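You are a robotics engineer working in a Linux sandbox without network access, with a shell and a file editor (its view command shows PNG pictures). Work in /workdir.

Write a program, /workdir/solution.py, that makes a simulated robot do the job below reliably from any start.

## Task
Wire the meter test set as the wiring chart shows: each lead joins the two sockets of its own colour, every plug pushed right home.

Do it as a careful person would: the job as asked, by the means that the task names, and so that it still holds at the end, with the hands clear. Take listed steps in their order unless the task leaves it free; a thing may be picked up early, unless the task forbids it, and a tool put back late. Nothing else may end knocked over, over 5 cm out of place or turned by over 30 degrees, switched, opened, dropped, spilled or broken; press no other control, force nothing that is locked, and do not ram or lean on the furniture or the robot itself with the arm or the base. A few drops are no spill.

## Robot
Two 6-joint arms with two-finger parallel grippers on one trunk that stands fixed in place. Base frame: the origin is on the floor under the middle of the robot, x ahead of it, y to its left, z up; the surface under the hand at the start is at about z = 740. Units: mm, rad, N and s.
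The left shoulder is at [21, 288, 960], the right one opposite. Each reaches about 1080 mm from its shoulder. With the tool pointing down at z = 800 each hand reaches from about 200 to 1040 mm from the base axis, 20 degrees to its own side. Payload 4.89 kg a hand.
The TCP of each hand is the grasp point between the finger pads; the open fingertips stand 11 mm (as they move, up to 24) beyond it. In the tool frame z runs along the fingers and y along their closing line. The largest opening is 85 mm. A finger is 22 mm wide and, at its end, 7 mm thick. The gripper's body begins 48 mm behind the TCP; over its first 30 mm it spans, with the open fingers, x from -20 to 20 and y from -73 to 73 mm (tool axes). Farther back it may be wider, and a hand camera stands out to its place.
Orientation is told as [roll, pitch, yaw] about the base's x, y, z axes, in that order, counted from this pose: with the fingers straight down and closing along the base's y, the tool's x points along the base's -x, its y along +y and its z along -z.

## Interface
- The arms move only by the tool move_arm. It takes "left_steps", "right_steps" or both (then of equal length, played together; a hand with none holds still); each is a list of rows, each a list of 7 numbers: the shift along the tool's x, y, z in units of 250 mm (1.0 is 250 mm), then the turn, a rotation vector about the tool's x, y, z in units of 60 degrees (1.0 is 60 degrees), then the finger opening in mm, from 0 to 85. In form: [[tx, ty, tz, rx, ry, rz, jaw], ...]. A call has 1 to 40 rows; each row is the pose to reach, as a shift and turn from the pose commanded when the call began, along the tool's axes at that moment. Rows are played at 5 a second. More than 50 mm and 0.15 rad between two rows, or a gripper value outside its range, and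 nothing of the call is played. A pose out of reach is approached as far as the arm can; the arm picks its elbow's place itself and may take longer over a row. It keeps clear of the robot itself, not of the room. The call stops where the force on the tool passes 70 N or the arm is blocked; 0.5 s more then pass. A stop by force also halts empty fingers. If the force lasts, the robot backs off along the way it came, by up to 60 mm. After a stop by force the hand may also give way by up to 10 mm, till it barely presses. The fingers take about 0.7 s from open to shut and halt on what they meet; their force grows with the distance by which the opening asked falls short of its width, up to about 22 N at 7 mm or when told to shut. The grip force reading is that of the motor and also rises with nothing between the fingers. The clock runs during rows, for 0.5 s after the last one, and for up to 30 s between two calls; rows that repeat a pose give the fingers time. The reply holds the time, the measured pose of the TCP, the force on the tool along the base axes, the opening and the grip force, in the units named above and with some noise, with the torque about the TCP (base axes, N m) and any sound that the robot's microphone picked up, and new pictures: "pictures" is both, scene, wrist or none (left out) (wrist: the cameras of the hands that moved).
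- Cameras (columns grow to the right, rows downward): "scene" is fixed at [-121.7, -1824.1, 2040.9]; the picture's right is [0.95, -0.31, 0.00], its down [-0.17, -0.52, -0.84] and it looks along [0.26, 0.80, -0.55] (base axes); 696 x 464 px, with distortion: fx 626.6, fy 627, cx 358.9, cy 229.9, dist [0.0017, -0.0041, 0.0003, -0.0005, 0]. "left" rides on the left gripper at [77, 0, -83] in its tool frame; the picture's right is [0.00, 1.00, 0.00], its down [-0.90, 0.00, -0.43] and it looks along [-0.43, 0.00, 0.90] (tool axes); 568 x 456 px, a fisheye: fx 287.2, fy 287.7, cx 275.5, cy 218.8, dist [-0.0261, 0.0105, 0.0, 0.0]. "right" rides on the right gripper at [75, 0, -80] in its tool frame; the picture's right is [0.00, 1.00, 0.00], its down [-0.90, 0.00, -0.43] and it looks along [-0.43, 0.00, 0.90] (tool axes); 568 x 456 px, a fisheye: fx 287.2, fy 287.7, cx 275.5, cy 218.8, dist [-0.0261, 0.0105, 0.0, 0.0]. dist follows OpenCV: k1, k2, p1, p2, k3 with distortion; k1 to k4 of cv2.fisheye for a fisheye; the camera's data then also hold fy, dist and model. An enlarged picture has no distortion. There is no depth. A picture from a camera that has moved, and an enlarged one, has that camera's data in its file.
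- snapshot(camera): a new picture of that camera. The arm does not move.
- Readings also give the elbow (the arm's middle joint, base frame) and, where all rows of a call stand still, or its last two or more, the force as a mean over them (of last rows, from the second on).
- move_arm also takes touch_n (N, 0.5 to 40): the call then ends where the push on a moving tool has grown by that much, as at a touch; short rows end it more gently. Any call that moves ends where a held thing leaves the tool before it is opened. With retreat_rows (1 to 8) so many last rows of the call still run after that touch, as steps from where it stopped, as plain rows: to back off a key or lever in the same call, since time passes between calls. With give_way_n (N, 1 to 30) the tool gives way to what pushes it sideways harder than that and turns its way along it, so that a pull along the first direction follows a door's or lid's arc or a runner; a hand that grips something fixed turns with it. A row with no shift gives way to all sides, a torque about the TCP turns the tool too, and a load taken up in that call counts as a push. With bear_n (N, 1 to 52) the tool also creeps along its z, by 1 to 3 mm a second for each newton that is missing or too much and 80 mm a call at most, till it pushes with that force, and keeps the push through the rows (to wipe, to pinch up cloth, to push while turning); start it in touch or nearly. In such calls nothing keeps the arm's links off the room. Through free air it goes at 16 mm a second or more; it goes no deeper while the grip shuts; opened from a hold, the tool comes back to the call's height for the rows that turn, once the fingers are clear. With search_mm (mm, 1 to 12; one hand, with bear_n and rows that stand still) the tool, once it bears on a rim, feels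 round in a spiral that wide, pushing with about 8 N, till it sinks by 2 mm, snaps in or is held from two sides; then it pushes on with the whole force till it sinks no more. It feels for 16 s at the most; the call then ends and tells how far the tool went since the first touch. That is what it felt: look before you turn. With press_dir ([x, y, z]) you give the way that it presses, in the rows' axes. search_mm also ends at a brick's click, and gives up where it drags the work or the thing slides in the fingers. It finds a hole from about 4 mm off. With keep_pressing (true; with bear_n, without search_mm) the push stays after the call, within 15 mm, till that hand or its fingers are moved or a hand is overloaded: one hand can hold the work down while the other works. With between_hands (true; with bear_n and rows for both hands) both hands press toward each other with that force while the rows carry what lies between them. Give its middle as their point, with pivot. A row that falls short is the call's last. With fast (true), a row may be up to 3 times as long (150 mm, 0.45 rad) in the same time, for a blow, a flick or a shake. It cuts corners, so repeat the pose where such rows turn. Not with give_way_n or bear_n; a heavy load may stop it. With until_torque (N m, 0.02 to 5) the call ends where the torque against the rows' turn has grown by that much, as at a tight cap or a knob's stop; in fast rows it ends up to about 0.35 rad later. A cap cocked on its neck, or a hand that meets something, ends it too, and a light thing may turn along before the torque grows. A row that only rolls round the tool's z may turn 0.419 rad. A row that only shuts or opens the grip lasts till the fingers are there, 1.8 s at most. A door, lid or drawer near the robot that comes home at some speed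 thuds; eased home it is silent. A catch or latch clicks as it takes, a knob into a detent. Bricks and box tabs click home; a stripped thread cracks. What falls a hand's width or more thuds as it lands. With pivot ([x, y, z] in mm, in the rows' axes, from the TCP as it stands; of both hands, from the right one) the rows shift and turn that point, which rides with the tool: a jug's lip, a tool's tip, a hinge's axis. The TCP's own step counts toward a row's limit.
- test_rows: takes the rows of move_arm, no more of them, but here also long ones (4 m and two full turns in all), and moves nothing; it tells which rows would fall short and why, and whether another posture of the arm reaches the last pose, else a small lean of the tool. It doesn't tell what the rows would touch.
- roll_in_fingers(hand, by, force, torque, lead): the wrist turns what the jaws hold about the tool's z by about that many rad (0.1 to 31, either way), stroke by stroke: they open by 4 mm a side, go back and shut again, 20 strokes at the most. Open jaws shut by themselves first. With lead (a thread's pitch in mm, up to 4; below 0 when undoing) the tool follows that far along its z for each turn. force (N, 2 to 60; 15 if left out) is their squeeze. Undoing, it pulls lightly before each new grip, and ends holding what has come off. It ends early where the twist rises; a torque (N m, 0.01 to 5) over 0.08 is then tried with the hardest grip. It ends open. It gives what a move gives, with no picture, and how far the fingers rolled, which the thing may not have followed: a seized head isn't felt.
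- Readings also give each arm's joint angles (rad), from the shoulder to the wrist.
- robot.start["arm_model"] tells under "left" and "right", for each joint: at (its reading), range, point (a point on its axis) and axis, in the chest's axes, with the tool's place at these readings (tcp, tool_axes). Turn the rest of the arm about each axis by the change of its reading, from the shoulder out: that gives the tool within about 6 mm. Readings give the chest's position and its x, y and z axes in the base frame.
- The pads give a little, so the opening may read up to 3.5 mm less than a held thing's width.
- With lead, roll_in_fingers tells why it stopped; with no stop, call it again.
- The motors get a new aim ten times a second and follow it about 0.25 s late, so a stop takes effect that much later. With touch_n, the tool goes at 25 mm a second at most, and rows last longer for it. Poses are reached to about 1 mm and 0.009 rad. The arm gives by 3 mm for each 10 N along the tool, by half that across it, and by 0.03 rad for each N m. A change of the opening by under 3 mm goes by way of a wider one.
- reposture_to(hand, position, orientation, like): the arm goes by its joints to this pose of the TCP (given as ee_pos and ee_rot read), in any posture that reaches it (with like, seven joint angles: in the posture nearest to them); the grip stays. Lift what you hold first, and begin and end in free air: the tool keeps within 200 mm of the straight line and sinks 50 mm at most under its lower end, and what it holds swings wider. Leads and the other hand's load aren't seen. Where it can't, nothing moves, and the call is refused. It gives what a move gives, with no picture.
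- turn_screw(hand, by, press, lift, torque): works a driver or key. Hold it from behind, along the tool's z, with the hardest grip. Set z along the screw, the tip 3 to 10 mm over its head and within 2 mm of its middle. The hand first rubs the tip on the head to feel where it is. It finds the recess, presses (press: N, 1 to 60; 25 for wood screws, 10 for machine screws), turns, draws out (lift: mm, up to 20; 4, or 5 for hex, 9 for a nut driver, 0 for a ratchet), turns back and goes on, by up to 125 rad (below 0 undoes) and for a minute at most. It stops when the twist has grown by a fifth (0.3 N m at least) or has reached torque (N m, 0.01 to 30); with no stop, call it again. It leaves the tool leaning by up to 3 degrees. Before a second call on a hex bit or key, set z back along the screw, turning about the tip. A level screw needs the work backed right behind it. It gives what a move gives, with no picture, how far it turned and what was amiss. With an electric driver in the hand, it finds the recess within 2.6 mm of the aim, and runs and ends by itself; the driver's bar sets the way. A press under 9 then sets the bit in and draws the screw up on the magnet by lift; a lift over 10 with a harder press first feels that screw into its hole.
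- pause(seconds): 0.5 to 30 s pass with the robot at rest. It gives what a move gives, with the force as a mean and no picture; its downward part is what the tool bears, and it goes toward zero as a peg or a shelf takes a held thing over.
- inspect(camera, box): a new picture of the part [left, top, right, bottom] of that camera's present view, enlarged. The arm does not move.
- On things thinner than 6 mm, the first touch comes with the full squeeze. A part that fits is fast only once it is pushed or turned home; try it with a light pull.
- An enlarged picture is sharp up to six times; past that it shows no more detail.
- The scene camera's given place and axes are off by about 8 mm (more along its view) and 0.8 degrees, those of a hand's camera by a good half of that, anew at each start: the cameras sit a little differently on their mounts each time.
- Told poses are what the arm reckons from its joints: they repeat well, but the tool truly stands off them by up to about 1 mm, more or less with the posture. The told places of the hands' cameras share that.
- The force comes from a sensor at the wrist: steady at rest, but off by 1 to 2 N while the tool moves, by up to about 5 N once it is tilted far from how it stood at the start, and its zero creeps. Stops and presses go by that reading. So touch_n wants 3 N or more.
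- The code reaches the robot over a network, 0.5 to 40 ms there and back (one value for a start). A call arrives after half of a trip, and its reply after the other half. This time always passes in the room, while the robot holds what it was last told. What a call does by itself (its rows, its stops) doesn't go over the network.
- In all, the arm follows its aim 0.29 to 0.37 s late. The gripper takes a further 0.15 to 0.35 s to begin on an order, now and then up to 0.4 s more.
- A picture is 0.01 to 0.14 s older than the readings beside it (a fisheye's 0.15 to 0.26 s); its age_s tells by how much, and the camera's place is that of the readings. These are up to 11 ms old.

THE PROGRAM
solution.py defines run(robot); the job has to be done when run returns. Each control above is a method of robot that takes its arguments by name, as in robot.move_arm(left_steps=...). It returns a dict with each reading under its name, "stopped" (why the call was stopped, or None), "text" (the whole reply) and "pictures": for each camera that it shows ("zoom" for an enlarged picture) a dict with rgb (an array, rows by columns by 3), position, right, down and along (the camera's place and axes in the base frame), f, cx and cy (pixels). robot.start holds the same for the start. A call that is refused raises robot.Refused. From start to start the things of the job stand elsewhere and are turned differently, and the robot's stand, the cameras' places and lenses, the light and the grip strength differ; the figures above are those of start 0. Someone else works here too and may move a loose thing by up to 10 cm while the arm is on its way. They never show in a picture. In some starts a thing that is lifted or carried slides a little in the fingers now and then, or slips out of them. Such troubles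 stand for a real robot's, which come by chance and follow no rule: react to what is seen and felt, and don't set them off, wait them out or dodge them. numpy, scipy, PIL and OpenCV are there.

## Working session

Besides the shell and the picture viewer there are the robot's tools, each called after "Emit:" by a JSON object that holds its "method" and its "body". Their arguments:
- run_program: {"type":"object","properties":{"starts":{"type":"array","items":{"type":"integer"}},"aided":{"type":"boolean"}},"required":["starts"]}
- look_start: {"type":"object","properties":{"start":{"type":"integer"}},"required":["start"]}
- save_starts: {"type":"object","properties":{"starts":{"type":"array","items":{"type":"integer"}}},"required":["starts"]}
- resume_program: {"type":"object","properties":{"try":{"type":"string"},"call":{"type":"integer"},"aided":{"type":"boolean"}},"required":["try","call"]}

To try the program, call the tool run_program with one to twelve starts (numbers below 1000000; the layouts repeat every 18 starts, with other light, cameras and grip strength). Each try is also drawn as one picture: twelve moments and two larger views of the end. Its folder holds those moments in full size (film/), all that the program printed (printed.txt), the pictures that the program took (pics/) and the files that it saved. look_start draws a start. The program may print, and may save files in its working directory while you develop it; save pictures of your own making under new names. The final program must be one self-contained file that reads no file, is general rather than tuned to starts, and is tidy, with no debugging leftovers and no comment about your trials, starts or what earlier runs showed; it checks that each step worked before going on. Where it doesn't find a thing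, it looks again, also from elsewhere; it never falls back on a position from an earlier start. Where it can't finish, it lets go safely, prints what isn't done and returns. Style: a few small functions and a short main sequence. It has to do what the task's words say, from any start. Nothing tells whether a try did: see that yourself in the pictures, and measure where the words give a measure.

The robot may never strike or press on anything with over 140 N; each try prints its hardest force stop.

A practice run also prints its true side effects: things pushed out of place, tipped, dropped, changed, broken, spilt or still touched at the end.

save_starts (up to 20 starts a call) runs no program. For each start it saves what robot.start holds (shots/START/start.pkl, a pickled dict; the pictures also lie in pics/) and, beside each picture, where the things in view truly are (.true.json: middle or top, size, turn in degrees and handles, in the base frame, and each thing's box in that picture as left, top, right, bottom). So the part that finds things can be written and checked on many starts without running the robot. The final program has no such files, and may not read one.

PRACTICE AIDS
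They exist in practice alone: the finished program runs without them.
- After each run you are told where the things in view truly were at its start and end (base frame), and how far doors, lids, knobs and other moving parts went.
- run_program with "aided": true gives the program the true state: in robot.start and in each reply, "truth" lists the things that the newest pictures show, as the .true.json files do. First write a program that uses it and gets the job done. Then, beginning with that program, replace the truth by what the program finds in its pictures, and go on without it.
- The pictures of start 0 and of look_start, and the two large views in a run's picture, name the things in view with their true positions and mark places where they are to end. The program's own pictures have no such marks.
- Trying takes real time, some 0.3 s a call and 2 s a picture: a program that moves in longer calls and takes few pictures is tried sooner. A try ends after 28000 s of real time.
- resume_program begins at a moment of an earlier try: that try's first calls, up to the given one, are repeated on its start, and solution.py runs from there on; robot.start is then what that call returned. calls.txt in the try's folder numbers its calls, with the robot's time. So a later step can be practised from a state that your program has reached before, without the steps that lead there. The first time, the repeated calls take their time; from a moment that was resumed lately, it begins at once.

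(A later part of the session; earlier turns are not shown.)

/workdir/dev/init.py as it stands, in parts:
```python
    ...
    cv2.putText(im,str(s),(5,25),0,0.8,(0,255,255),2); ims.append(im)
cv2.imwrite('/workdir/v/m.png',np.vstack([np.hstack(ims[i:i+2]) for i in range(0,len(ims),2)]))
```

Emit:
{"method": "run_program", "body": {"starts": [51,53,54,55,56,57,59,60,61,62,63,64]}}

```text
start 51: the program ran to its end; ended at 1053 s after 414 calls; force stops 0; side effects: none; picture: runs/022_start51/film.png
truly, at the start (base frame, mm): brown test lead middle [450.0, -150.0, 743.0]; brown test plug middle [435.0, -29.0, 746.0], turned 0.0 degrees; brown test plug middle [475.0, -29.0, 746.0], turned 0.0 degrees; black test lead middle [383.0, -150.0, 744.0]; black test plug middle [367.0, -29.0, 746.0], turned 0.0 degrees; black test plug middle [408.0, -29.0, 746.0], turned 0.0 degrees; grey test lead middle [303.0, -482.0, 744.0]; grey test plug middle [407.0, -417.0, 746.0], turned -66.0 degrees; grey test plug middle [423.0, -454.0, 746.0], turned -66.0 degrees; blue test lead middle [487.0, 175.0, 743.0]; blue test plug middle [448.0, 290.0, 746.0], turned 11.0 degrees; blue test plug middle [487.0, 298.0, 746.0], turned 11.0 degrees; red test lead middle [381.0, 166.0, 743.0]; red test plug middle [366.0, 287.0, 746.0], turned -1.0 degrees; red test plug middle [406.0, 286.0, 746.0], turned -1.0 degrees; yellow test lead middle [318.0, -196.0, 743.0]
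truly, at the end (base frame, mm): brown test lead middle [514.0, 115.0, 771.0]; brown test plug middle [565.0, 209.0, 782.0], turned -86.0 degrees; brown test plug middle [594.0, 3.0, 782.0], turned -92.0 degrees; black test lead middle [512.0, 83.0, 773.0]; black test plug middle [567.0, 175.0, 782.0], turned -87.0 degrees; black test plug middle [592.0, -31.0, 782.0], turned -92.0 degrees; grey test lead middle [498.0, 43.0, 772.0]; grey test plug middle [570.0, 141.0, 782.0], turned -84.0 degrees; grey test plug middle [591.0, -65.0, 782.0], turned -92.0 degrees; blue test lead middle [467.0, 64.0, 760.0]; blue test plug middle [572.0, 107.0, 782.0], turned -86.0 degrees; blue test plug middle [595.0, 37.0, 782.0], turned -92.0 degrees; red test lead middle [486.0, -180.0, 767.0]; red test plug middle [568.0, -280.0, 782.0], turned -91.0 degrees; red test plug middle [590.0, -99.0, 782.0], turned -92.0 degrees; yellow test lead middle [481.0, -221.0, 766.0]

start 53: the program ran to its end; ended at 1021 s after 388 calls; force stops 0; side effects: none; picture: runs/022_start53/film.png
truly, at the start (base frame, mm): brown test lead middle [551.0, -100.0, 743.0]; brown test plug middle [535.0, 21.0, 746.0], turned 0.0 degrees; brown test plug middle [575.0, 21.0, 746.0], turned 0.0 degrees; black test lead middle [483.0, -100.0, 744.0]; black test plug middle [467.0, 21.0, 746.0], turned 0.0 degrees; black test plug middle [508.0, 21.0, 746.0], turned 0.0 degrees; grey test lead middle [447.0, -360.0, 744.0]; grey test plug middle [568.0, -377.0, 746.0], turned -106.0 degrees; grey test plug middle [557.0, -416.0, 746.0], turned -107.0 degrees; blue test lead middle [563.0, 167.0, 744.0]; blue test plug middle [530.0, 291.0, 746.0], turned 9.0 degrees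; blue test plug middle [602.0, 285.0, 746.0], turned -5.0 degrees; red test lead middle [533.0, 248.0, 743.0]; red test plug middle [533.0, 370.0, 747.0], turned -3.0 degrees; red test plug middle [572.0, 365.0, 746.0], turned -7.0 degrees; yellow test lead middle [431.0, -87.0, 743.0]
truly, at the end (base frame, mm): brown test lead middle [592.0, 165.0, 763.0]; brown test plug middle [695.0, 276.0, 782.0], turned -95.0 degrees; brown test plug middle [698.0, 55.0, 782.0], turned -89.0 degrees; black test lead middle [590.0, 132.0, 762.0]; black test plug middle [692.0, 242.0, 782.0], turned -95.0 degrees; black test plug middle [699.0, 21.0, 782.0], turned -89.0 degrees; grey test lead middle [599.0, 98.0, 771.0]; grey test plug middle [700.0, -13.0, 782.0], turned -89.0 degrees; grey test plug middle [689.0, 208.0, 782.0], turned -96.0 degrees; blue test lead middle [576.0, 131.0, 757.0]; blue test plug middle [686.0, 174.0, 782.0], turned -95.0 degrees; blue test plug middle [698.0, 89.0, 782.0], turned -89.0 degrees; red test lead middle [601.0, -131.0, 764.0]; red test plug middle [691.0, -215.0, 782.0], turned -92.0 degrees; red test plug middle [700.0, -47.0, 782.0], turned -89.0 degrees; yellow test lead middle [611.0, -189.0, 765.0]

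start 54: the program ran to its end; ended at 1008 s after 410 calls; force stops 0; side effects: none; picture: runs/022_start54/film.png
truly, at the start (base frame, mm): brown test lead middle [497.0, -214.0, 743.0]; brown test plug middle [434.0, -109.0, 746.0], turned 24.0 degrees; brown test plug middle [470.0, -93.0, 746.0], turned 24.0 degrees; black test lead middle [380.0, -145.0, 744.0]; black test plug middle [370.0, -24.0, 746.0], turned -3.0 degrees; black test plug middle [411.0, -26.0, 746.0], turned -3.0 degrees; grey test lead middle [345.0, -418.0, 744.0]; grey test plug middle [467.0, -409.0, 746.0], turned -95.0 degrees; grey test plug middle [464.0, -449.0, 746.0], turned -95.0 degrees; blue test lead middle [425.0, 123.0, 744.0]; blue test plug middle [457.0, 240.0, 746.0], turned -24.0 degrees; blue test plug middle [493.0, 224.0, 746.0], turned -24.0 degrees; red test lead middle [402.0, 138.0, 745.0]; red test plug middle [376.0, 257.0, 746.0], turned 4.0 degrees; red test plug middle [416.0, 260.0, 746.0], turned 4.0 degrees; yellow test lead middle [317.0, -145.0, 743.0]
truly, at the end (base frame, mm): brown test lead middle [520.0, 123.0, 770.0]; brown test plug middle [560.0, 211.0, 782.0], turned -75.0 degrees; brown test plug middle [601.0, 11.0, 782.0], turned -95.0 degrees; black test lead middle [474.0, 66.0, 762.0]; black test plug middle [569.0, 178.0, 782.0], turned -75.0 degrees; black test plug middle [598.0, -22.0, 782.0], turned -95.0 degrees; grey test lead middle [493.0, 37.0, 770.0]; grey test plug middle [595.0, -56.0, 782.0], turned -95.0 degrees; grey test plug middle [577.0, 145.0, 782.0], turned -76.0 degrees; blue test lead middle [483.0, 55.0, 757.0]; blue test plug middle [586.0, 113.0, 782.0], turned -75.0 degrees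; blue test plug middle [604.0, 45.0, 782.0], turned 82.0 degrees; red test lead middle [500.0, -192.0, 769.0]; red test plug middle [587.0, -280.0, 782.0], turned -87.0 degrees; red test plug middle [591.0, -90.0, 782.0], turned -95.0 degrees; yellow test lead middle [505.0, -235.0, 768.0]

start 55: the program ran to its end; ended at 1011 s after 402 calls; force stops 0; side effects: none; picture: runs/022_start55/film.png
truly, at the start (base frame, mm): brown test lead middle [544.0, -51.0, 745.0]; brown test plug middle [538.0, 71.0, 746.0], turned -6.0 degrees; brown test plug middle [580.0, 67.0, 746.0], turned -6.0 degrees; black test lead middle [494.0, -50.0, 748.0]; black test plug middle [471.0, 71.0, 746.0], turned -15.0 degrees; black test plug middle [510.0, 71.0, 746.0], turned 0.0 degrees; grey test lead middle [439.0, -356.0, 744.0]; grey test plug middle [550.0, -307.0, 746.0], turned -75.0 degrees; grey test plug middle [561.0, -345.0, 746.0], turned -75.0 degrees; blue test lead middle [546.0, 182.0, 743.0]; blue test plug middle [541.0, 304.0, 746.0], turned -7.0 degrees; blue test plug middle [583.0, 298.0, 746.0], turned -8.0 degrees; red test lead middle [534.0, 291.0, 744.0]; red test plug middle [497.0, 407.0, 746.0], turned 11.0 degrees; red test plug middle [538.0, 415.0, 746.0], turned 11.0 degrees; yellow test lead middle [448.0, 23.0, 743.0]
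truly, at the end (base frame, mm): brown test lead middle [583.0, 213.0, 762.0]; brown test plug middle [694.0, 318.0, 782.0], turned -84.0 degrees; brown test plug middle [688.0, 110.0, 782.0], turned -91.0 degrees; black test lead middle [585.0, 178.0, 762.0]; black test plug middle [697.0, 285.0, 782.0], turned -84.0 degrees; black test plug middle [688.0, 76.0, 782.0], turned -91.0 degrees; grey test lead middle [616.0, 155.0, 776.0]; grey test plug middle [701.0, 251.0, 782.0], turned -82.0 degrees; grey test plug middle [687.0, 43.0, 782.0], turned -91.0 degrees; blue test lead middle [595.0, 207.0, 761.0]; blue test plug middle [689.0, 145.0, 782.0], turned -91.0 degrees; blue test plug middle [704.0, 217.0, 782.0], turned -84.0 degrees; red test lead middle [600.0, -83.0, 765.0]; red test plug middle [697.0, -169.0, 782.0], turned -90.0 degrees; red test plug middle [686.0, 8.0, 782.0], turned -91.0 degrees; yellow test lead middle [609.0, -135.0, 765.0]

start 56: the program ran to its end; ended at 1258 s after 494 calls; force stops 0; side effects: none; picture: runs/022_start56/film.png
truly, at the start (base frame, mm): brown test lead middle [450.0, -150.0, 743.0]; brown test plug middle [435.0, -29.0, 746.0], turned 0.0 degrees; brown test plug middle [475.0, -29.0, 746.0], turned 0.0 degrees; black test lead middle [383.0, -150.0, 744.0]; black test plug middle [367.0, -29.0, 746.0], turned 0.0 degrees; black test plug middle [407.0, -29.0, 746.0], turned 0.0 degrees; grey test lead middle [321.0, -395.0, 743.0]; grey test plug middle [435.0, -438.0, 746.0], turned -118.0 degrees; grey test plug middle [416.0, -473.0, 746.0], turned -118.0 degrees; blue test lead middle [510.0, 192.0, 744.0]; blue test plug middle [469.0, 307.0, 746.0], turned 11.0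 degrees; blue test plug middle [508.0, 314.0, 746.0], turned 11.0 degrees; red test lead middle [404.0, 165.0, 743.0]; red test plug middle [370.0, 283.0, 746.0], turned 8.0 degrees; red test plug middle [410.0, 288.0, 746.0], turned 8.0 degrees; yellow test lead middle [330.0, -77.0, 743.0]
truly, at the end (base frame, mm): brown test lead middle [501.0, 116.0, 769.0]; brown test plug middle [594.0, 211.0, 782.0], turned -86.0 degrees; brown test plug middle [568.0, 3.0, 782.0], turned -90.0 degrees; black test lead middle [475.0, 78.0, 762.0]; black test plug middle [596.0, 177.0, 782.0], turned -87.0 degrees; black test plug middle [568.0, -31.0, 782.0], turned -90.0 degrees; grey test lead middle [497.0, 43.0, 766.0]; grey test plug middle [568.0, -65.0, 782.0], turned -90.0 degrees; grey test plug middle [598.0, 143.0, 782.0], turned 96.0 degrees; blue test lead middle [472.0, 95.0, 761.0]; blue test plug middle [600.0, 109.0, 782.0], turned -86.0 degrees; blue test plug middle [568.0, 37.0, 782.0], turned -90.0 degrees; red test lead middle [473.0, -179.0, 765.0]; red test plug middle [567.0, -265.0, 782.0], turned -98.0 degrees; red test plug middle [568.0, -99.0, 782.0], turned -90.0 degrees; yellow test lead middle [475.0, -226.0, 763.0]

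start 57: the program ran to its end; ended at 1009 s after 417 calls; force stops 0; side effects: none; picture: runs/022_start57/film.png
truly, at the start (base frame, mm): brown test lead middle [448.0, -148.0, 744.0]; brown test plug middle [437.0, -26.0, 746.0], turned -3.0 degrees; brown test plug middle [478.0, -28.0, 746.0], turned -3.0 degrees; black test lead middle [383.0, -150.0, 744.0]; black test plug middle [367.0, -29.0, 746.0], turned 0.0 degrees; black test plug middle [408.0, -29.0, 746.0], turned 0.0 degrees; grey test lead middle [295.0, -457.0, 743.0]; grey test plug middle [412.0, -423.0, 746.0], turned -82.0 degrees; grey test plug middle [418.0, -463.0, 746.0], turned -82.0 degrees; blue test lead middle [499.0, 149.0, 743.0]; blue test plug middle [454.0, 263.0, 746.0], turned 14.0 degrees; blue test plug middle [493.0, 272.0, 746.0], turned 14.0 degrees; red test lead middle [442.0, 78.0, 743.0]; red test plug middle [370.0, 177.0, 746.0], turned 28.0 degrees; red test plug middle [405.0, 196.0, 746.0], turned 28.0 degrees; yellow test lead middle [317.0, -161.0, 743.0]
truly, at the end (base frame, mm): brown test lead middle [457.0, 100.0, 761.0]; brown test plug middle [549.0, 220.0, 782.0], turned -84.0 degrees; brown test plug middle [576.0, 4.0, 782.0], turned -91.0 degrees; black test lead middle [457.0, 72.0, 761.0]; black test plug middle [553.0, 186.0, 782.0], turned -84.0 degrees; black test plug middle [576.0, -30.0, 782.0], turned -91.0 degrees; grey test lead middle [489.0, 50.0, 772.0]; grey test plug middle [556.0, 153.0, 782.0], turned -83.0 degrees; grey test plug middle [575.0, -64.0, 782.0], turned -91.0 degrees; blue test lead middle [475.0, 113.0, 762.0]; blue test plug middle [577.0, 38.0, 782.0], turned -90.0 degrees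; blue test plug middle [559.0, 119.0, 782.0], turned -84.0 degrees; red test lead middle [487.0, -202.0, 771.0]; red test plug middle [568.0, -280.0, 782.0], turned -91.0 degrees; red test plug middle [575.0, -98.0, 782.0], turned -91.0 degrees; yellow test lead middle [486.0, -236.0, 764.0]

start 59: the program ran to its end; ended at 1010 s after 384 calls; force stops 0; side effects: none; picture: runs/022_start59/film.png
truly, at the start (base frame, mm): brown test lead middle [651.0, -6.0, 743.0]; brown test plug middle [636.0, 115.0, 746.0], turned 0.0 degrees; brown test plug middle [676.0, 115.0, 746.0], turned 0.0 degrees; black test lead middle [583.0, 0.0, 744.0]; black test plug middle [567.0, 121.0, 746.0], turned 0.0 degrees; black test plug middle [607.0, 121.0, 746.0], turned 0.0 degrees; grey test lead middle [530.0, -228.0, 743.0]; grey test plug middle [644.0, -270.0, 746.0], turned -118.0 degrees; grey test plug middle [625.0, -306.0, 746.0], turned -119.0 degrees; blue test lead middle [714.0, 349.0, 743.0]; blue test plug middle [654.0, 456.0, 746.0], turned 20.0 degrees; blue test plug middle [692.0, 470.0, 746.0], turned 20.0 degrees; red test lead middle [586.0, 319.0, 743.0]; red test plug middle [568.0, 440.0, 746.0], turned 1.0 degrees; red test plug middle [608.0, 440.0, 746.0], turned 0.0 degrees; yellow test lead middle [517.0, 0.0, 743.0]
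truly, at the end (base frame, mm): brown test lead middle [645.0, 250.0, 763.0]; brown test plug middle [731.0, 360.0, 782.0], turned -90.0 degrees; brown test plug middle [774.0, 161.0, 782.0], turned -97.0 degrees; black test lead middle [642.0, 220.0, 762.0]; black test plug middle [732.0, 326.0, 782.0], turned -90.0 degrees; black test plug middle [770.0, 127.0, 782.0], turned -97.0 degrees; grey test lead middle [651.0, 185.0, 772.0]; grey test plug middle [766.0, 94.0, 782.0], turned -97.0 degrees; grey test plug middle [732.0, 292.0, 782.0], turned -90.0 degrees; blue test lead middle [647.0, 250.0, 758.0]; blue test plug middle [778.0, 195.0, 782.0], turned 83.0 degrees; blue test plug middle [732.0, 258.0, 782.0], turned -90.0 degrees; red test lead middle [675.0, -33.0, 766.0]; red test plug middle [768.0, -130.0, 782.0], turned -91.0 degrees; red test plug middle [762.0, 60.0, 782.0], turned -97.0 degrees; yellow test lead middle [676.0, -78.0, 767.0]

start 60: the program ran to its end; ended at 1037 s after 400 calls; force stops 0; side effects: none; picture: runs/022_start60/film.png
truly, at the start (base frame, mm): brown test lead middle [550.0, -50.0, 743.0]; brown test plug middle [535.0, 71.0, 746.0], turned 0.0 degrees; brown test plug middle [575.0, 71.0, 746.0], turned 0.0 degrees; black test lead middle [482.0, -50.0, 743.0]; black test plug middle [467.0, 71.0, 746.0], turned 0.0 degrees; black test plug middle [507.0, 71.0, 746.0], turned 0.0 degrees; grey test lead middle [416.0, -370.0, 744.0]; grey test plug middle [531.0, -328.0, 746.0], turned -78.0 degrees; grey test plug middle [539.0, -367.0, 746.0], turned -78.0 degrees; blue test lead middle [579.0, 304.0, 743.0]; blue test plug middle [542.0, 420.0, 746.0], turned 10.0 degrees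; blue test plug middle [581.0, 427.0, 746.0], turned 10.0 degrees; red test lead middle [517.0, 200.0, 745.0]; red test plug middle [492.0, 320.0, 746.0], turned 2.0 degrees; red test plug middle [513.0, 319.0, 746.0], turned 9.0 degrees; yellow test lead middle [413.0, -99.0, 743.0]
truly, at the end (base frame, mm): brown test lead middle [597.0, 242.0, 772.0]; brown test plug middle [698.0, 111.0, 782.0], turned -98.0 degrees; brown test plug middle [668.0, 316.0, 782.0], turned -92.0 degrees; black test lead middle [614.0, 192.0, 768.0]; black test plug middle [668.0, 282.0, 782.0], turned -90.0 degrees; black test plug middle [693.0, 77.0, 782.0], turned -98.0 degrees; grey test lead middle [587.0, 156.0, 780.0]; grey test plug middle [668.0, 248.0, 782.0], turned -88.0 degrees; grey test plug middle [688.0, 44.0, 782.0], turned -98.0 degrees; blue test lead middle [588.0, 166.0, 763.0]; blue test plug middle [668.0, 214.0, 782.0], turned -92.0 degrees; blue test plug middle [702.0, 145.0, 782.0], turned -98.0 degrees; red test lead middle [587.0, -70.0, 772.0]; red test plug middle [684.0, 10.0, 782.0], turned -98.0 degrees; red test plug middle [668.0, -180.0, 782.0], turned 90.0 degrees; yellow test lead middle [583.0, -112.0, 759.0]

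start 61: the program ran to its end; ended at 1027 s after 409 calls; force stops 0; side effects: none; picture: runs/022_start61/film.png
truly, at the start (base frame, mm): brown test lead middle [458.0, -178.0, 743.0]; brown test plug middle [438.0, -58.0, 746.0], turned 2.0 degrees; brown test plug middle [478.0, -57.0, 746.0], turned 2.0 degrees; black test lead middle [383.0, -150.0, 743.0]; black test plug middle [367.0, -29.0, 746.0], turned 0.0 degrees; black test plug middle [407.0, -29.0, 746.0], turned 0.0 degrees; grey test lead middle [309.0, -462.0, 743.0]; grey test plug middle [427.0, -433.0, 746.0], turned -84.0 degrees; grey test plug middle [431.0, -473.0, 746.0], turned -84.0 degrees; blue test lead middle [394.0, 97.0, 744.0]; blue test plug middle [446.0, 207.0, 746.0], turned -35.0 degrees; blue test plug middle [474.0, 188.0, 750.0], turned -22.0 degrees; red test lead middle [455.0, 162.0, 744.0]; red test plug middle [415.0, 278.0, 746.0], turned 10.0 degrees; red test plug middle [456.0, 285.0, 746.0], turned 10.0 degrees; yellow test lead middle [262.0, -245.0, 742.0]
truly, at the end (base frame, mm): brown test lead middle [493.0, 102.0, 773.0]; brown test plug middle [550.0, 200.0, 782.0], turned -88.0 degrees; brown test plug middle [576.0, -5.0, 782.0], turned -92.0 degrees; black test lead middle [489.0, 71.0, 773.0]; black test plug middle [551.0, 166.0, 782.0], turned -86.0 degrees; black test plug middle [575.0, -39.0, 782.0], turned -91.0 degrees; grey test lead middle [482.0, 38.0, 776.0]; grey test plug middle [553.0, 132.0, 782.0], turned -86.0 degrees; grey test plug middle [574.0, -73.0, 782.0], turned -91.0 degrees; blue test lead middle [471.0, 66.0, 768.0]; blue test plug middle [554.0, 98.0, 782.0], turned 91.0 degrees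; blue test plug middle [576.0, 29.0, 782.0], turned 77.0 degrees; red test lead middle [522.0, -217.0, 770.0]; red test plug middle [568.0, -281.0, 782.0], turned -88.0 degrees; red test plug middle [573.0, -107.0, 782.0], turned 89.0 degrees; yellow test lead middle [480.0, -236.0, 763.0]

start 62: the program ran to its end; ended at 1073 s after 429 calls; force stops 0; side effects: none; picture: runs/022_start62/film.png
truly, at the start (base frame, mm): brown test lead middle [450.0, -150.0, 743.0]; brown test plug middle [435.0, -29.0, 746.0], turned 0.0 degrees; brown test plug middle [475.0, -29.0, 746.0], turned 0.0 degrees; black test lead middle [383.0, -150.0, 744.0]; black test plug middle [367.0, -29.0, 746.0], turned 0.0 degrees; black test plug middle [408.0, -29.0, 746.0], turned 0.0 degrees; grey test lead middle [341.0, -415.0, 744.0]; grey test plug middle [461.0, -436.0, 746.0], turned -108.0 degrees; grey test plug middle [448.0, -475.0, 746.0], turned -109.0 degrees; blue test lead middle [480.0, 180.0, 744.0]; blue test plug middle [453.0, 299.0, 746.0], turned 4.0 degrees; blue test plug middle [493.0, 302.0, 746.0], turned 4.0 degrees; red test lead middle [344.0, 102.0, 743.0]; red test plug middle [372.0, 221.0, 746.0], turned -22.0 degrees; red test plug middle [410.0, 206.0, 746.0], turned -22.0 degrees; yellow test lead middle [321.0, -150.0, 743.0]
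truly, at the end (base frame, mm): brown test lead middle [490.0, 121.0, 763.0]; brown test plug middle [606.0, 224.0, 782.0], turned -94.0 degrees; brown test plug middle [582.0, 5.0, 782.0], turned -87.0 degrees; black test lead middle [539.0, 95.0, 774.0]; black test plug middle [604.0, 190.0, 782.0], turned -94.0 degrees; black test plug middle [584.0, -28.0, 782.0], turned -87.0 degrees; grey test lead middle [499.0, 49.0, 771.0]; grey test plug middle [586.0, -62.0, 782.0], turned -87.0 degrees; grey test plug middle [601.0, 156.0, 782.0], turned -94.0 degrees; blue test lead middle [475.0, 92.0, 758.0]; blue test plug middle [599.0, 123.0, 782.0], turned -94.0 degrees; blue test plug middle [580.0, 39.0, 782.0], turned -87.0 degrees; red test lead middle [483.0, -186.0, 769.0]; red test plug middle [568.0, -280.0, 782.0], turned -90.0 degrees; red test plug middle [587.0, -96.0, 782.0], turned -88.0 degrees; yellow test lead middle [491.0, -234.0, 766.0]

start 63: the program ran to its end; ended at 984 s after 392 calls; force stops 0; side effects: none; picture: runs/022_start63/film.png
truly, at the start (base frame, mm): brown test lead middle [600.0, -100.0, 743.0]; brown test plug middle [585.0, 21.0, 746.0], turned 0.0 degrees; brown test plug middle [625.0, 21.0, 746.0], turned 0.0 degrees; black test lead middle [533.0, -100.0, 744.0]; black test plug middle [517.0, 21.0, 746.0], turned 0.0 degrees; black test plug middle [558.0, 21.0, 746.0], turned 0.0 degrees; grey test lead middle [504.0, -364.0, 743.0]; grey test plug middle [622.0, -395.0, 746.0], turned -113.0 degrees; grey test plug middle [606.0, -432.0, 746.0], turned -113.0 degrees; blue test lead middle [550.0, 128.0, 743.0]; blue test plug middle [576.0, 238.0, 746.0], turned -21.0 degrees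; blue test plug middle [623.0, 237.0, 746.0], turned -23.0 degrees; red test lead middle [615.0, 261.0, 743.0]; red test plug middle [590.0, 383.0, 746.0], turned 3.0 degrees; red test plug middle [630.0, 383.0, 746.0], turned 1.0 degrees; yellow test lead middle [470.0, -120.0, 743.0]
truly, at the end (base frame, mm): brown test lead middle [629.0, 148.0, 761.0]; brown test plug middle [731.0, 259.0, 782.0], turned -88.0 degrees; brown test plug middle [740.0, 49.0, 782.0], turned -89.0 degrees; black test lead middle [629.0, 116.0, 761.0]; black test plug middle [732.0, 225.0, 782.0], turned -88.0 degrees; black test plug middle [741.0, 15.0, 782.0], turned -89.0 degrees; grey test lead middle [640.0, 82.0, 771.0]; grey test plug middle [742.0, -19.0, 782.0], turned -89.0 degrees; grey test plug middle [734.0, 191.0, 782.0], turned -88.0 degrees; blue test lead middle [639.0, 152.0, 762.0]; blue test plug middle [739.0, 83.0, 782.0], turned -89.0 degrees; blue test plug middle [735.0, 157.0, 782.0], turned -88.0 degrees; red test lead middle [635.0, -139.0, 767.0]; red test plug middle [718.0, -230.0, 782.0], turned -104.0 degrees; red test plug middle [743.0, -53.0, 782.0], turned -90.0 degrees; yellow test lead middle [643.0, -187.0, 765.0]

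start 64: the program ran to its end; ended at 997 s after 386 calls; force stops 0; side effects: none; picture: runs/022_start64/film.png
truly, at the start (base frame, mm): brown test lead middle [453.0, -150.0, 743.0]; brown test plug middle [435.0, -29.0, 746.0], turned 0.0 degrees; brown test plug middle [475.0, -29.0, 746.0], turned 0.0 degrees; black test lead middle [385.0, -150.0, 743.0]; black test plug middle [367.0, -29.0, 746.0], turned 0.0 degrees; black test plug middle [407.0, -29.0, 746.0], turned 0.0 degrees; grey test lead middle [399.0, -403.0, 744.0]; grey test plug middle [519.0, -427.0, 746.0], turned -110.0 degrees; grey test plug middle [505.0, -465.0, 746.0], turned -110.0 degrees; blue test lead middle [406.0, 104.0, 744.0]; blue test plug middle [389.0, 221.0, 746.0], turned -2.0 degrees; blue test plug middle [439.0, 227.0, 746.0], turned -7.0 degrees; red test lead middle [451.0, 195.0, 744.0]; red test plug middle [398.0, 306.0, 746.0], turned 16.0 degrees; red test plug middle [436.0, 317.0, 746.0], turned 17.0 degrees; yellow test lead middle [308.0, -69.0, 743.0]
truly, at the end (base frame, mm): brown test lead middle [495.0, 121.0, 762.0]; brown test plug middle [597.0, 223.0, 782.0], turned -94.0 degrees; brown test plug middle [603.0, 10.0, 782.0], turned -98.0 degrees; black test lead middle [490.0, 87.0, 761.0]; black test plug middle [595.0, 189.0, 782.0], turned -94.0 degrees; black test plug middle [598.0, -24.0, 782.0], turned -98.0 degrees; grey test lead middle [495.0, 53.0, 772.0]; grey test plug middle [593.0, -57.0, 782.0], turned -99.0 degrees; grey test plug middle [593.0, 155.0, 782.0], turned -94.0 degrees; blue test lead middle [507.0, 126.0, 761.0]; blue test plug middle [608.0, 43.0, 782.0], turned -99.0 degrees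; blue test plug middle [590.0, 121.0, 782.0], turned -94.0 degrees; red test lead middle [481.0, -178.0, 769.0]; red test plug middle [568.0, -280.0, 782.0], turned -91.0 degrees; red test plug middle [588.0, -91.0, 782.0], turned -98.0 degrees; yellow test lead middle [490.0, -229.0, 768.0]
```

```bash
cd /workdir; wc -c runs/022_*/printed.txt | tr '\n' ' '; ls runs/022_start51 runs/022_start51/pics | head -16 | tr '\n' ' '; cat > dev/fin.py <<'E'
import sys,glob,cv2,numpy as np
run=sys.argv[1]; starts=sys.argv[2:]
rows=[]
for s in starts:
    fs=sorted(glob.glob(f'/workdir/runs/{run}_start{s}/pics/*_zoom.png'),key=lambda f:int(f.split('/')[-1].split('_')[0]))[-14:]
    row=[]
    for k in (1,5,9,12):
        i=cv2.imread(fs[k]); h=i.shape[0]; i=cv2.resize(i[int(h*.28):int(h*.75)],(440,207),interpolation=cv2.INTER_AREA)
        cv2.putText(i,s,(5,20),0,0.7,(255,255,255),2); row.append(i)
    rows.append(np.hstack(row))
cv2.imwrite('/workdir/v/m.png',np.vstack(rows))
E
python3 dev/fin.py 022 51 53 54 55 56 57; cp v/m.png v/m1.png; python3 dev/fin.py 022 59 60 61 62 63 64
```

```text
0 runs/022_start51/printed.txt 0 runs/022_start53/printed.txt 0 runs/022_start54/printed.txt 0 runs/022_start55/printed.txt 0 runs/022_start56/printed.txt 0 runs/022_start57/printed.txt 0 runs/022_start59/printed.txt 0 runs/022_start60/printed.txt 0 runs/022_start61/printed.txt 0 runs/022_start62/printed.txt 0 runs/022_start63/printed.txt 0 runs/022_start64/printed.txt 0 total runs/022_start51: calls.txt film film.png pics printed.txt solution.py  runs/022_start51/pics: 000_left.json 000_left.png 000_right.json 000_right.png 000_scene.json 000_scene.png 003_left.json 
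```

View /workdir/v/m1.png

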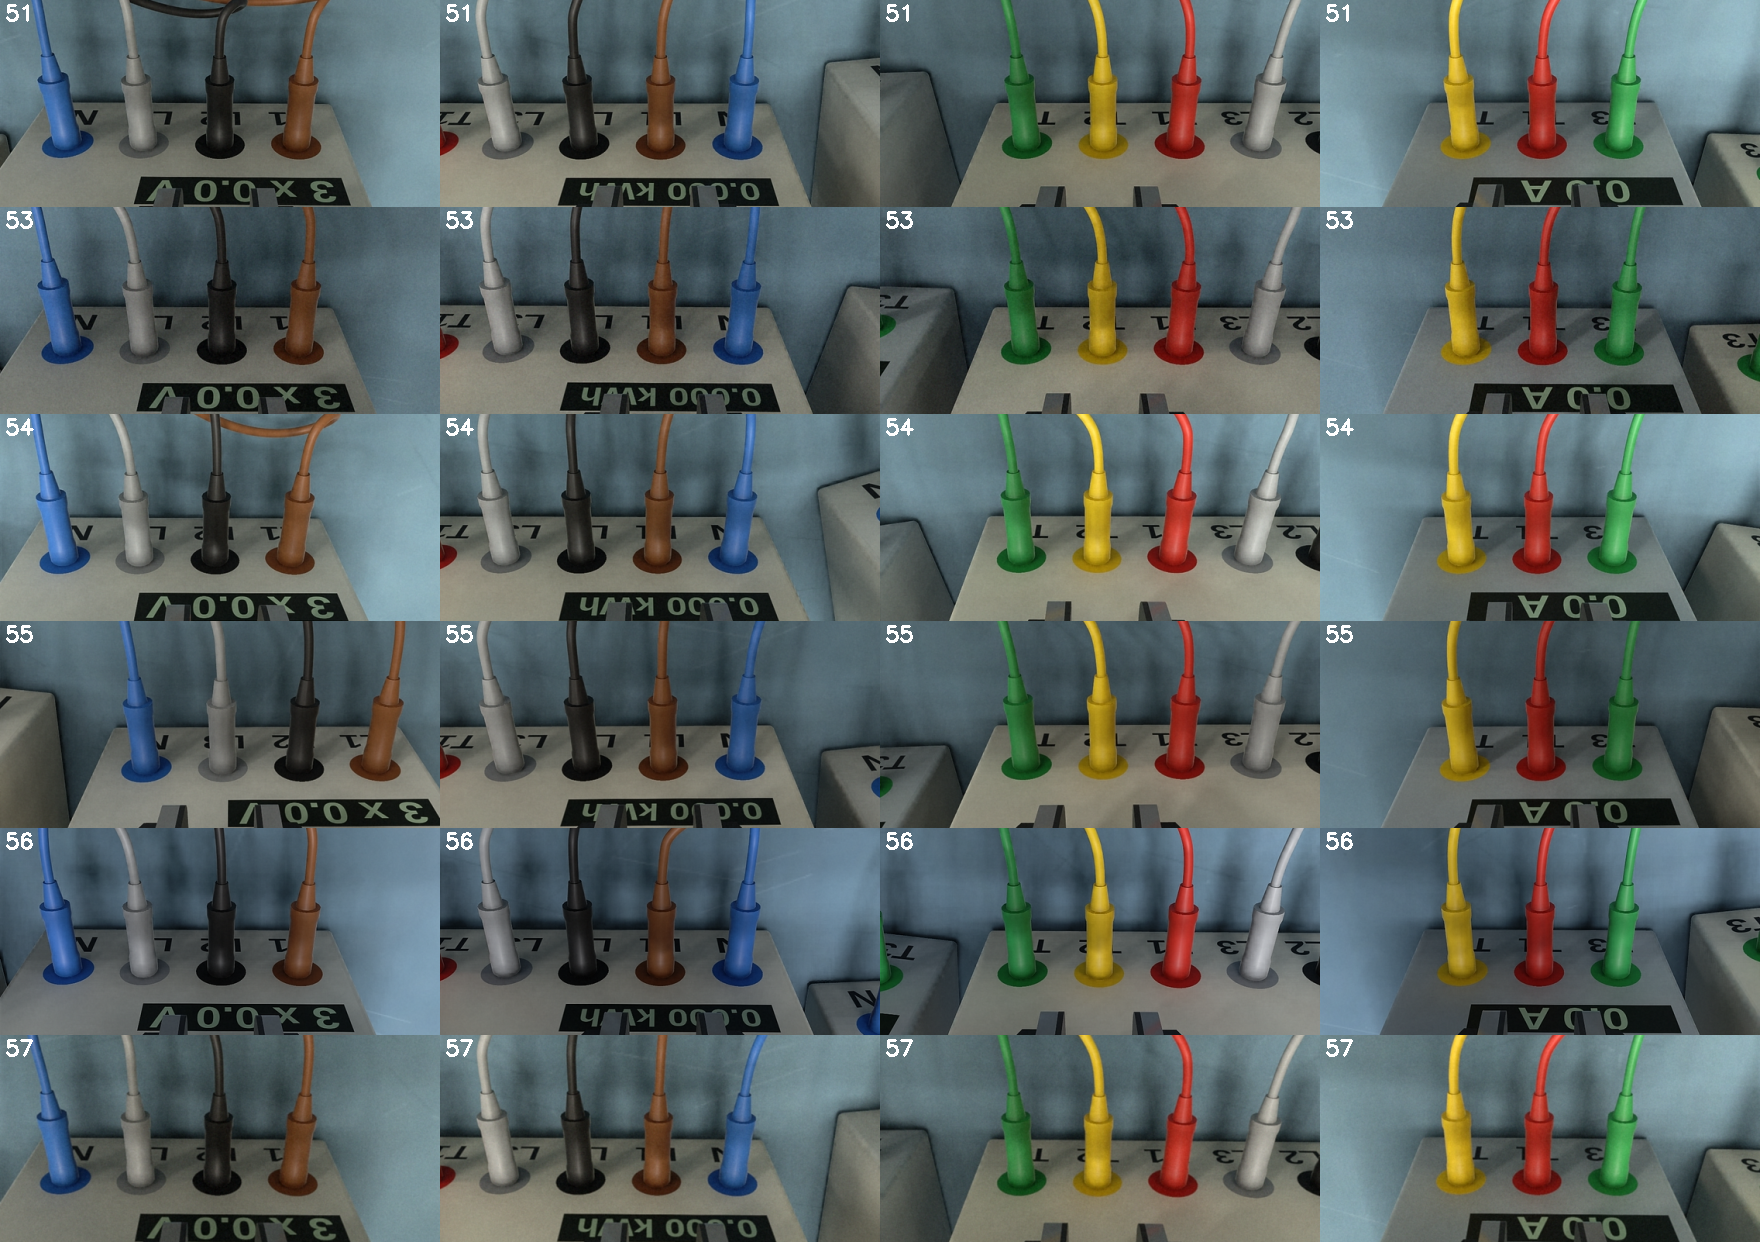

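View /workdir/v/m.png

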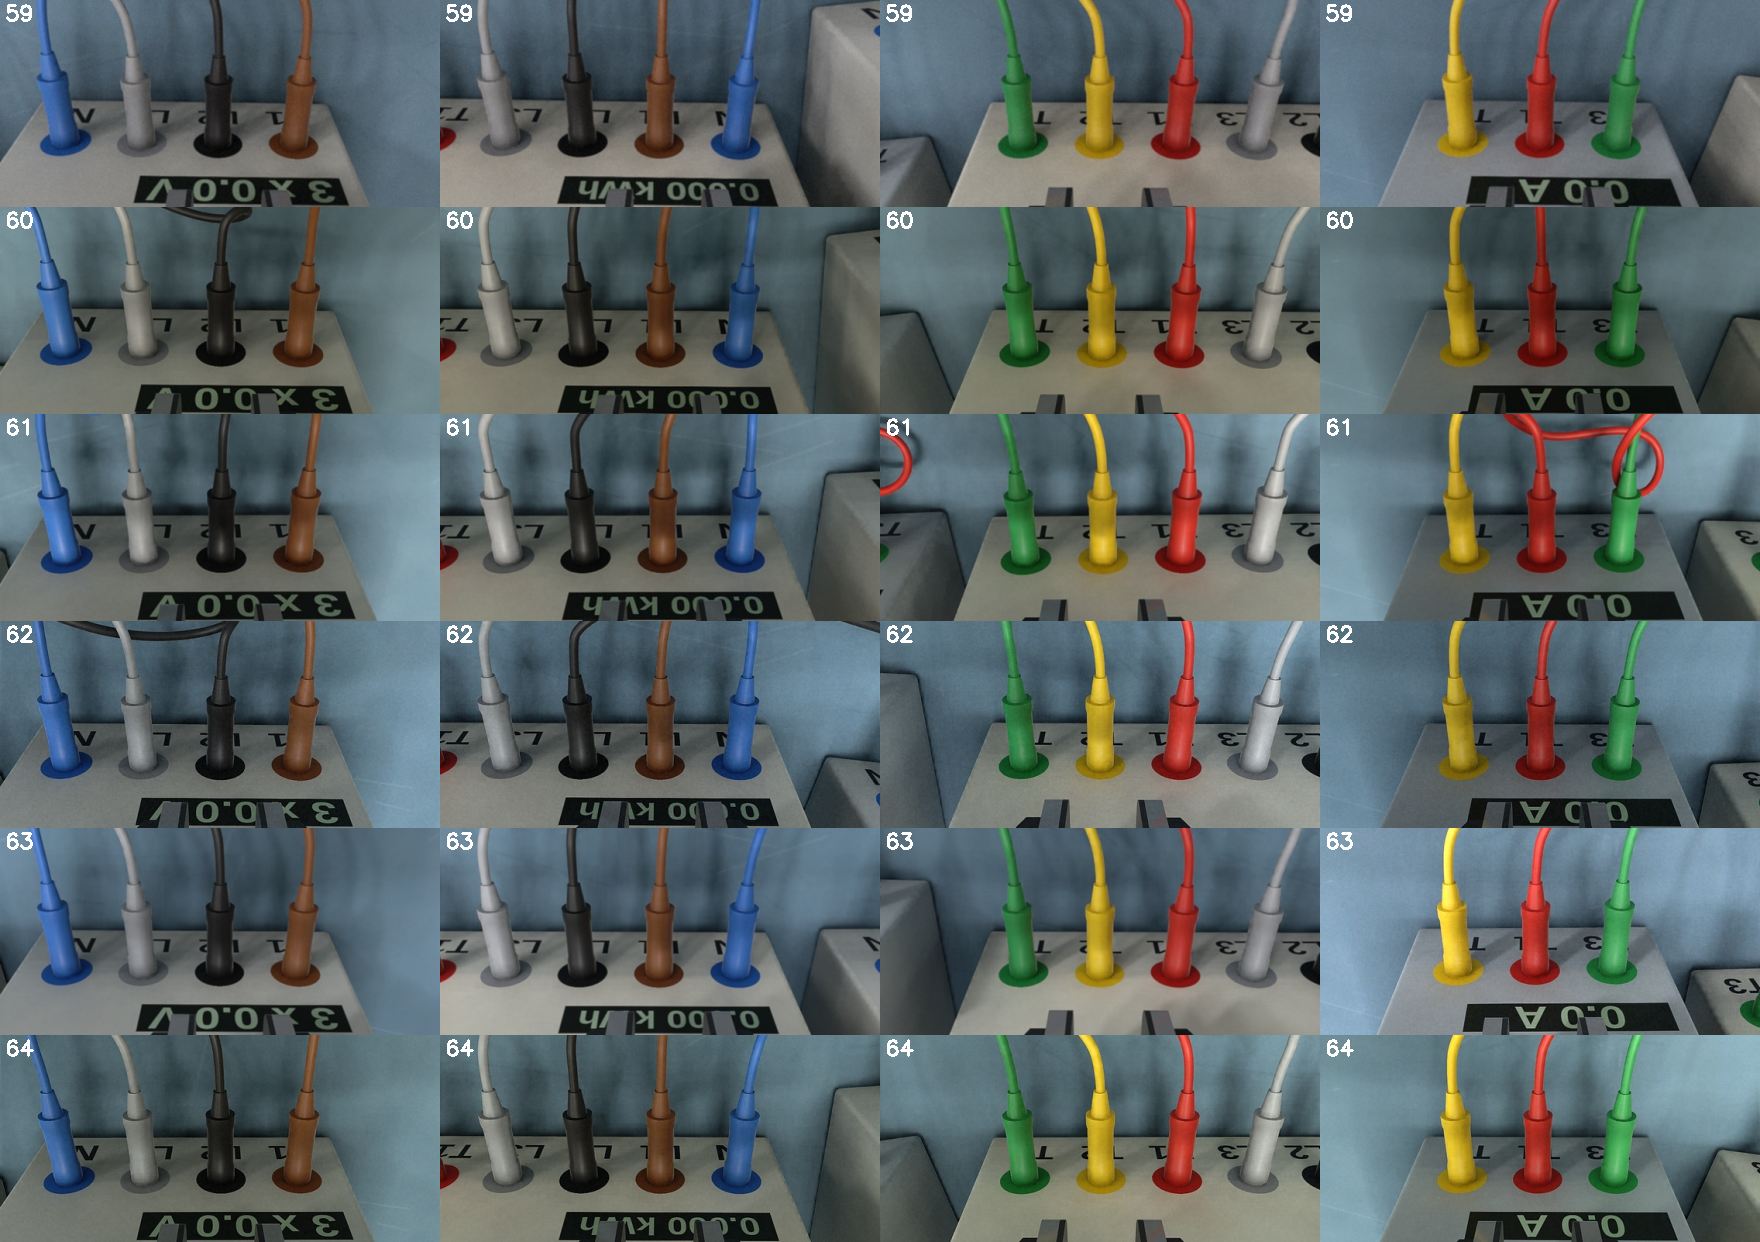

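```bash
cd /workdir && cmp solution.py v2/final_022.py && echo same && wc -l solution.py && ls && cat dev/fin.py
```

```text
same
965 solution.py
__pycache__
dev
pics
runs
shots
solution.py
start0
v
v2
import sys,glob,cv2,numpy as np
run=sys.argv[1]; starts=sys.argv[2:]
rows=[]
for s in starts:
    fs=sorted(glob.glob(f'/workdir/runs/{run}_start{s}/pics/*_zoom.png'),key=lambda f:int(f.split('/')[-1].split('_')[0]))[-14:]
    row=[]
    for k in (1,5,9,12):
        i=cv2.imread(fs[k]); h=i.shape[0]; i=cv2.resize(i[int(h*.28):int(h*.75)],(440,207),interpolation=cv2.INTER_AREA)
        cv2.putText(i,s,(5,20),0,0.7,(255,255,255),2); row.append(i)
    rows.append(np.hstack(row))
cv2.imwrite('/workdir/v/m.png',np.vstack(rows))
```

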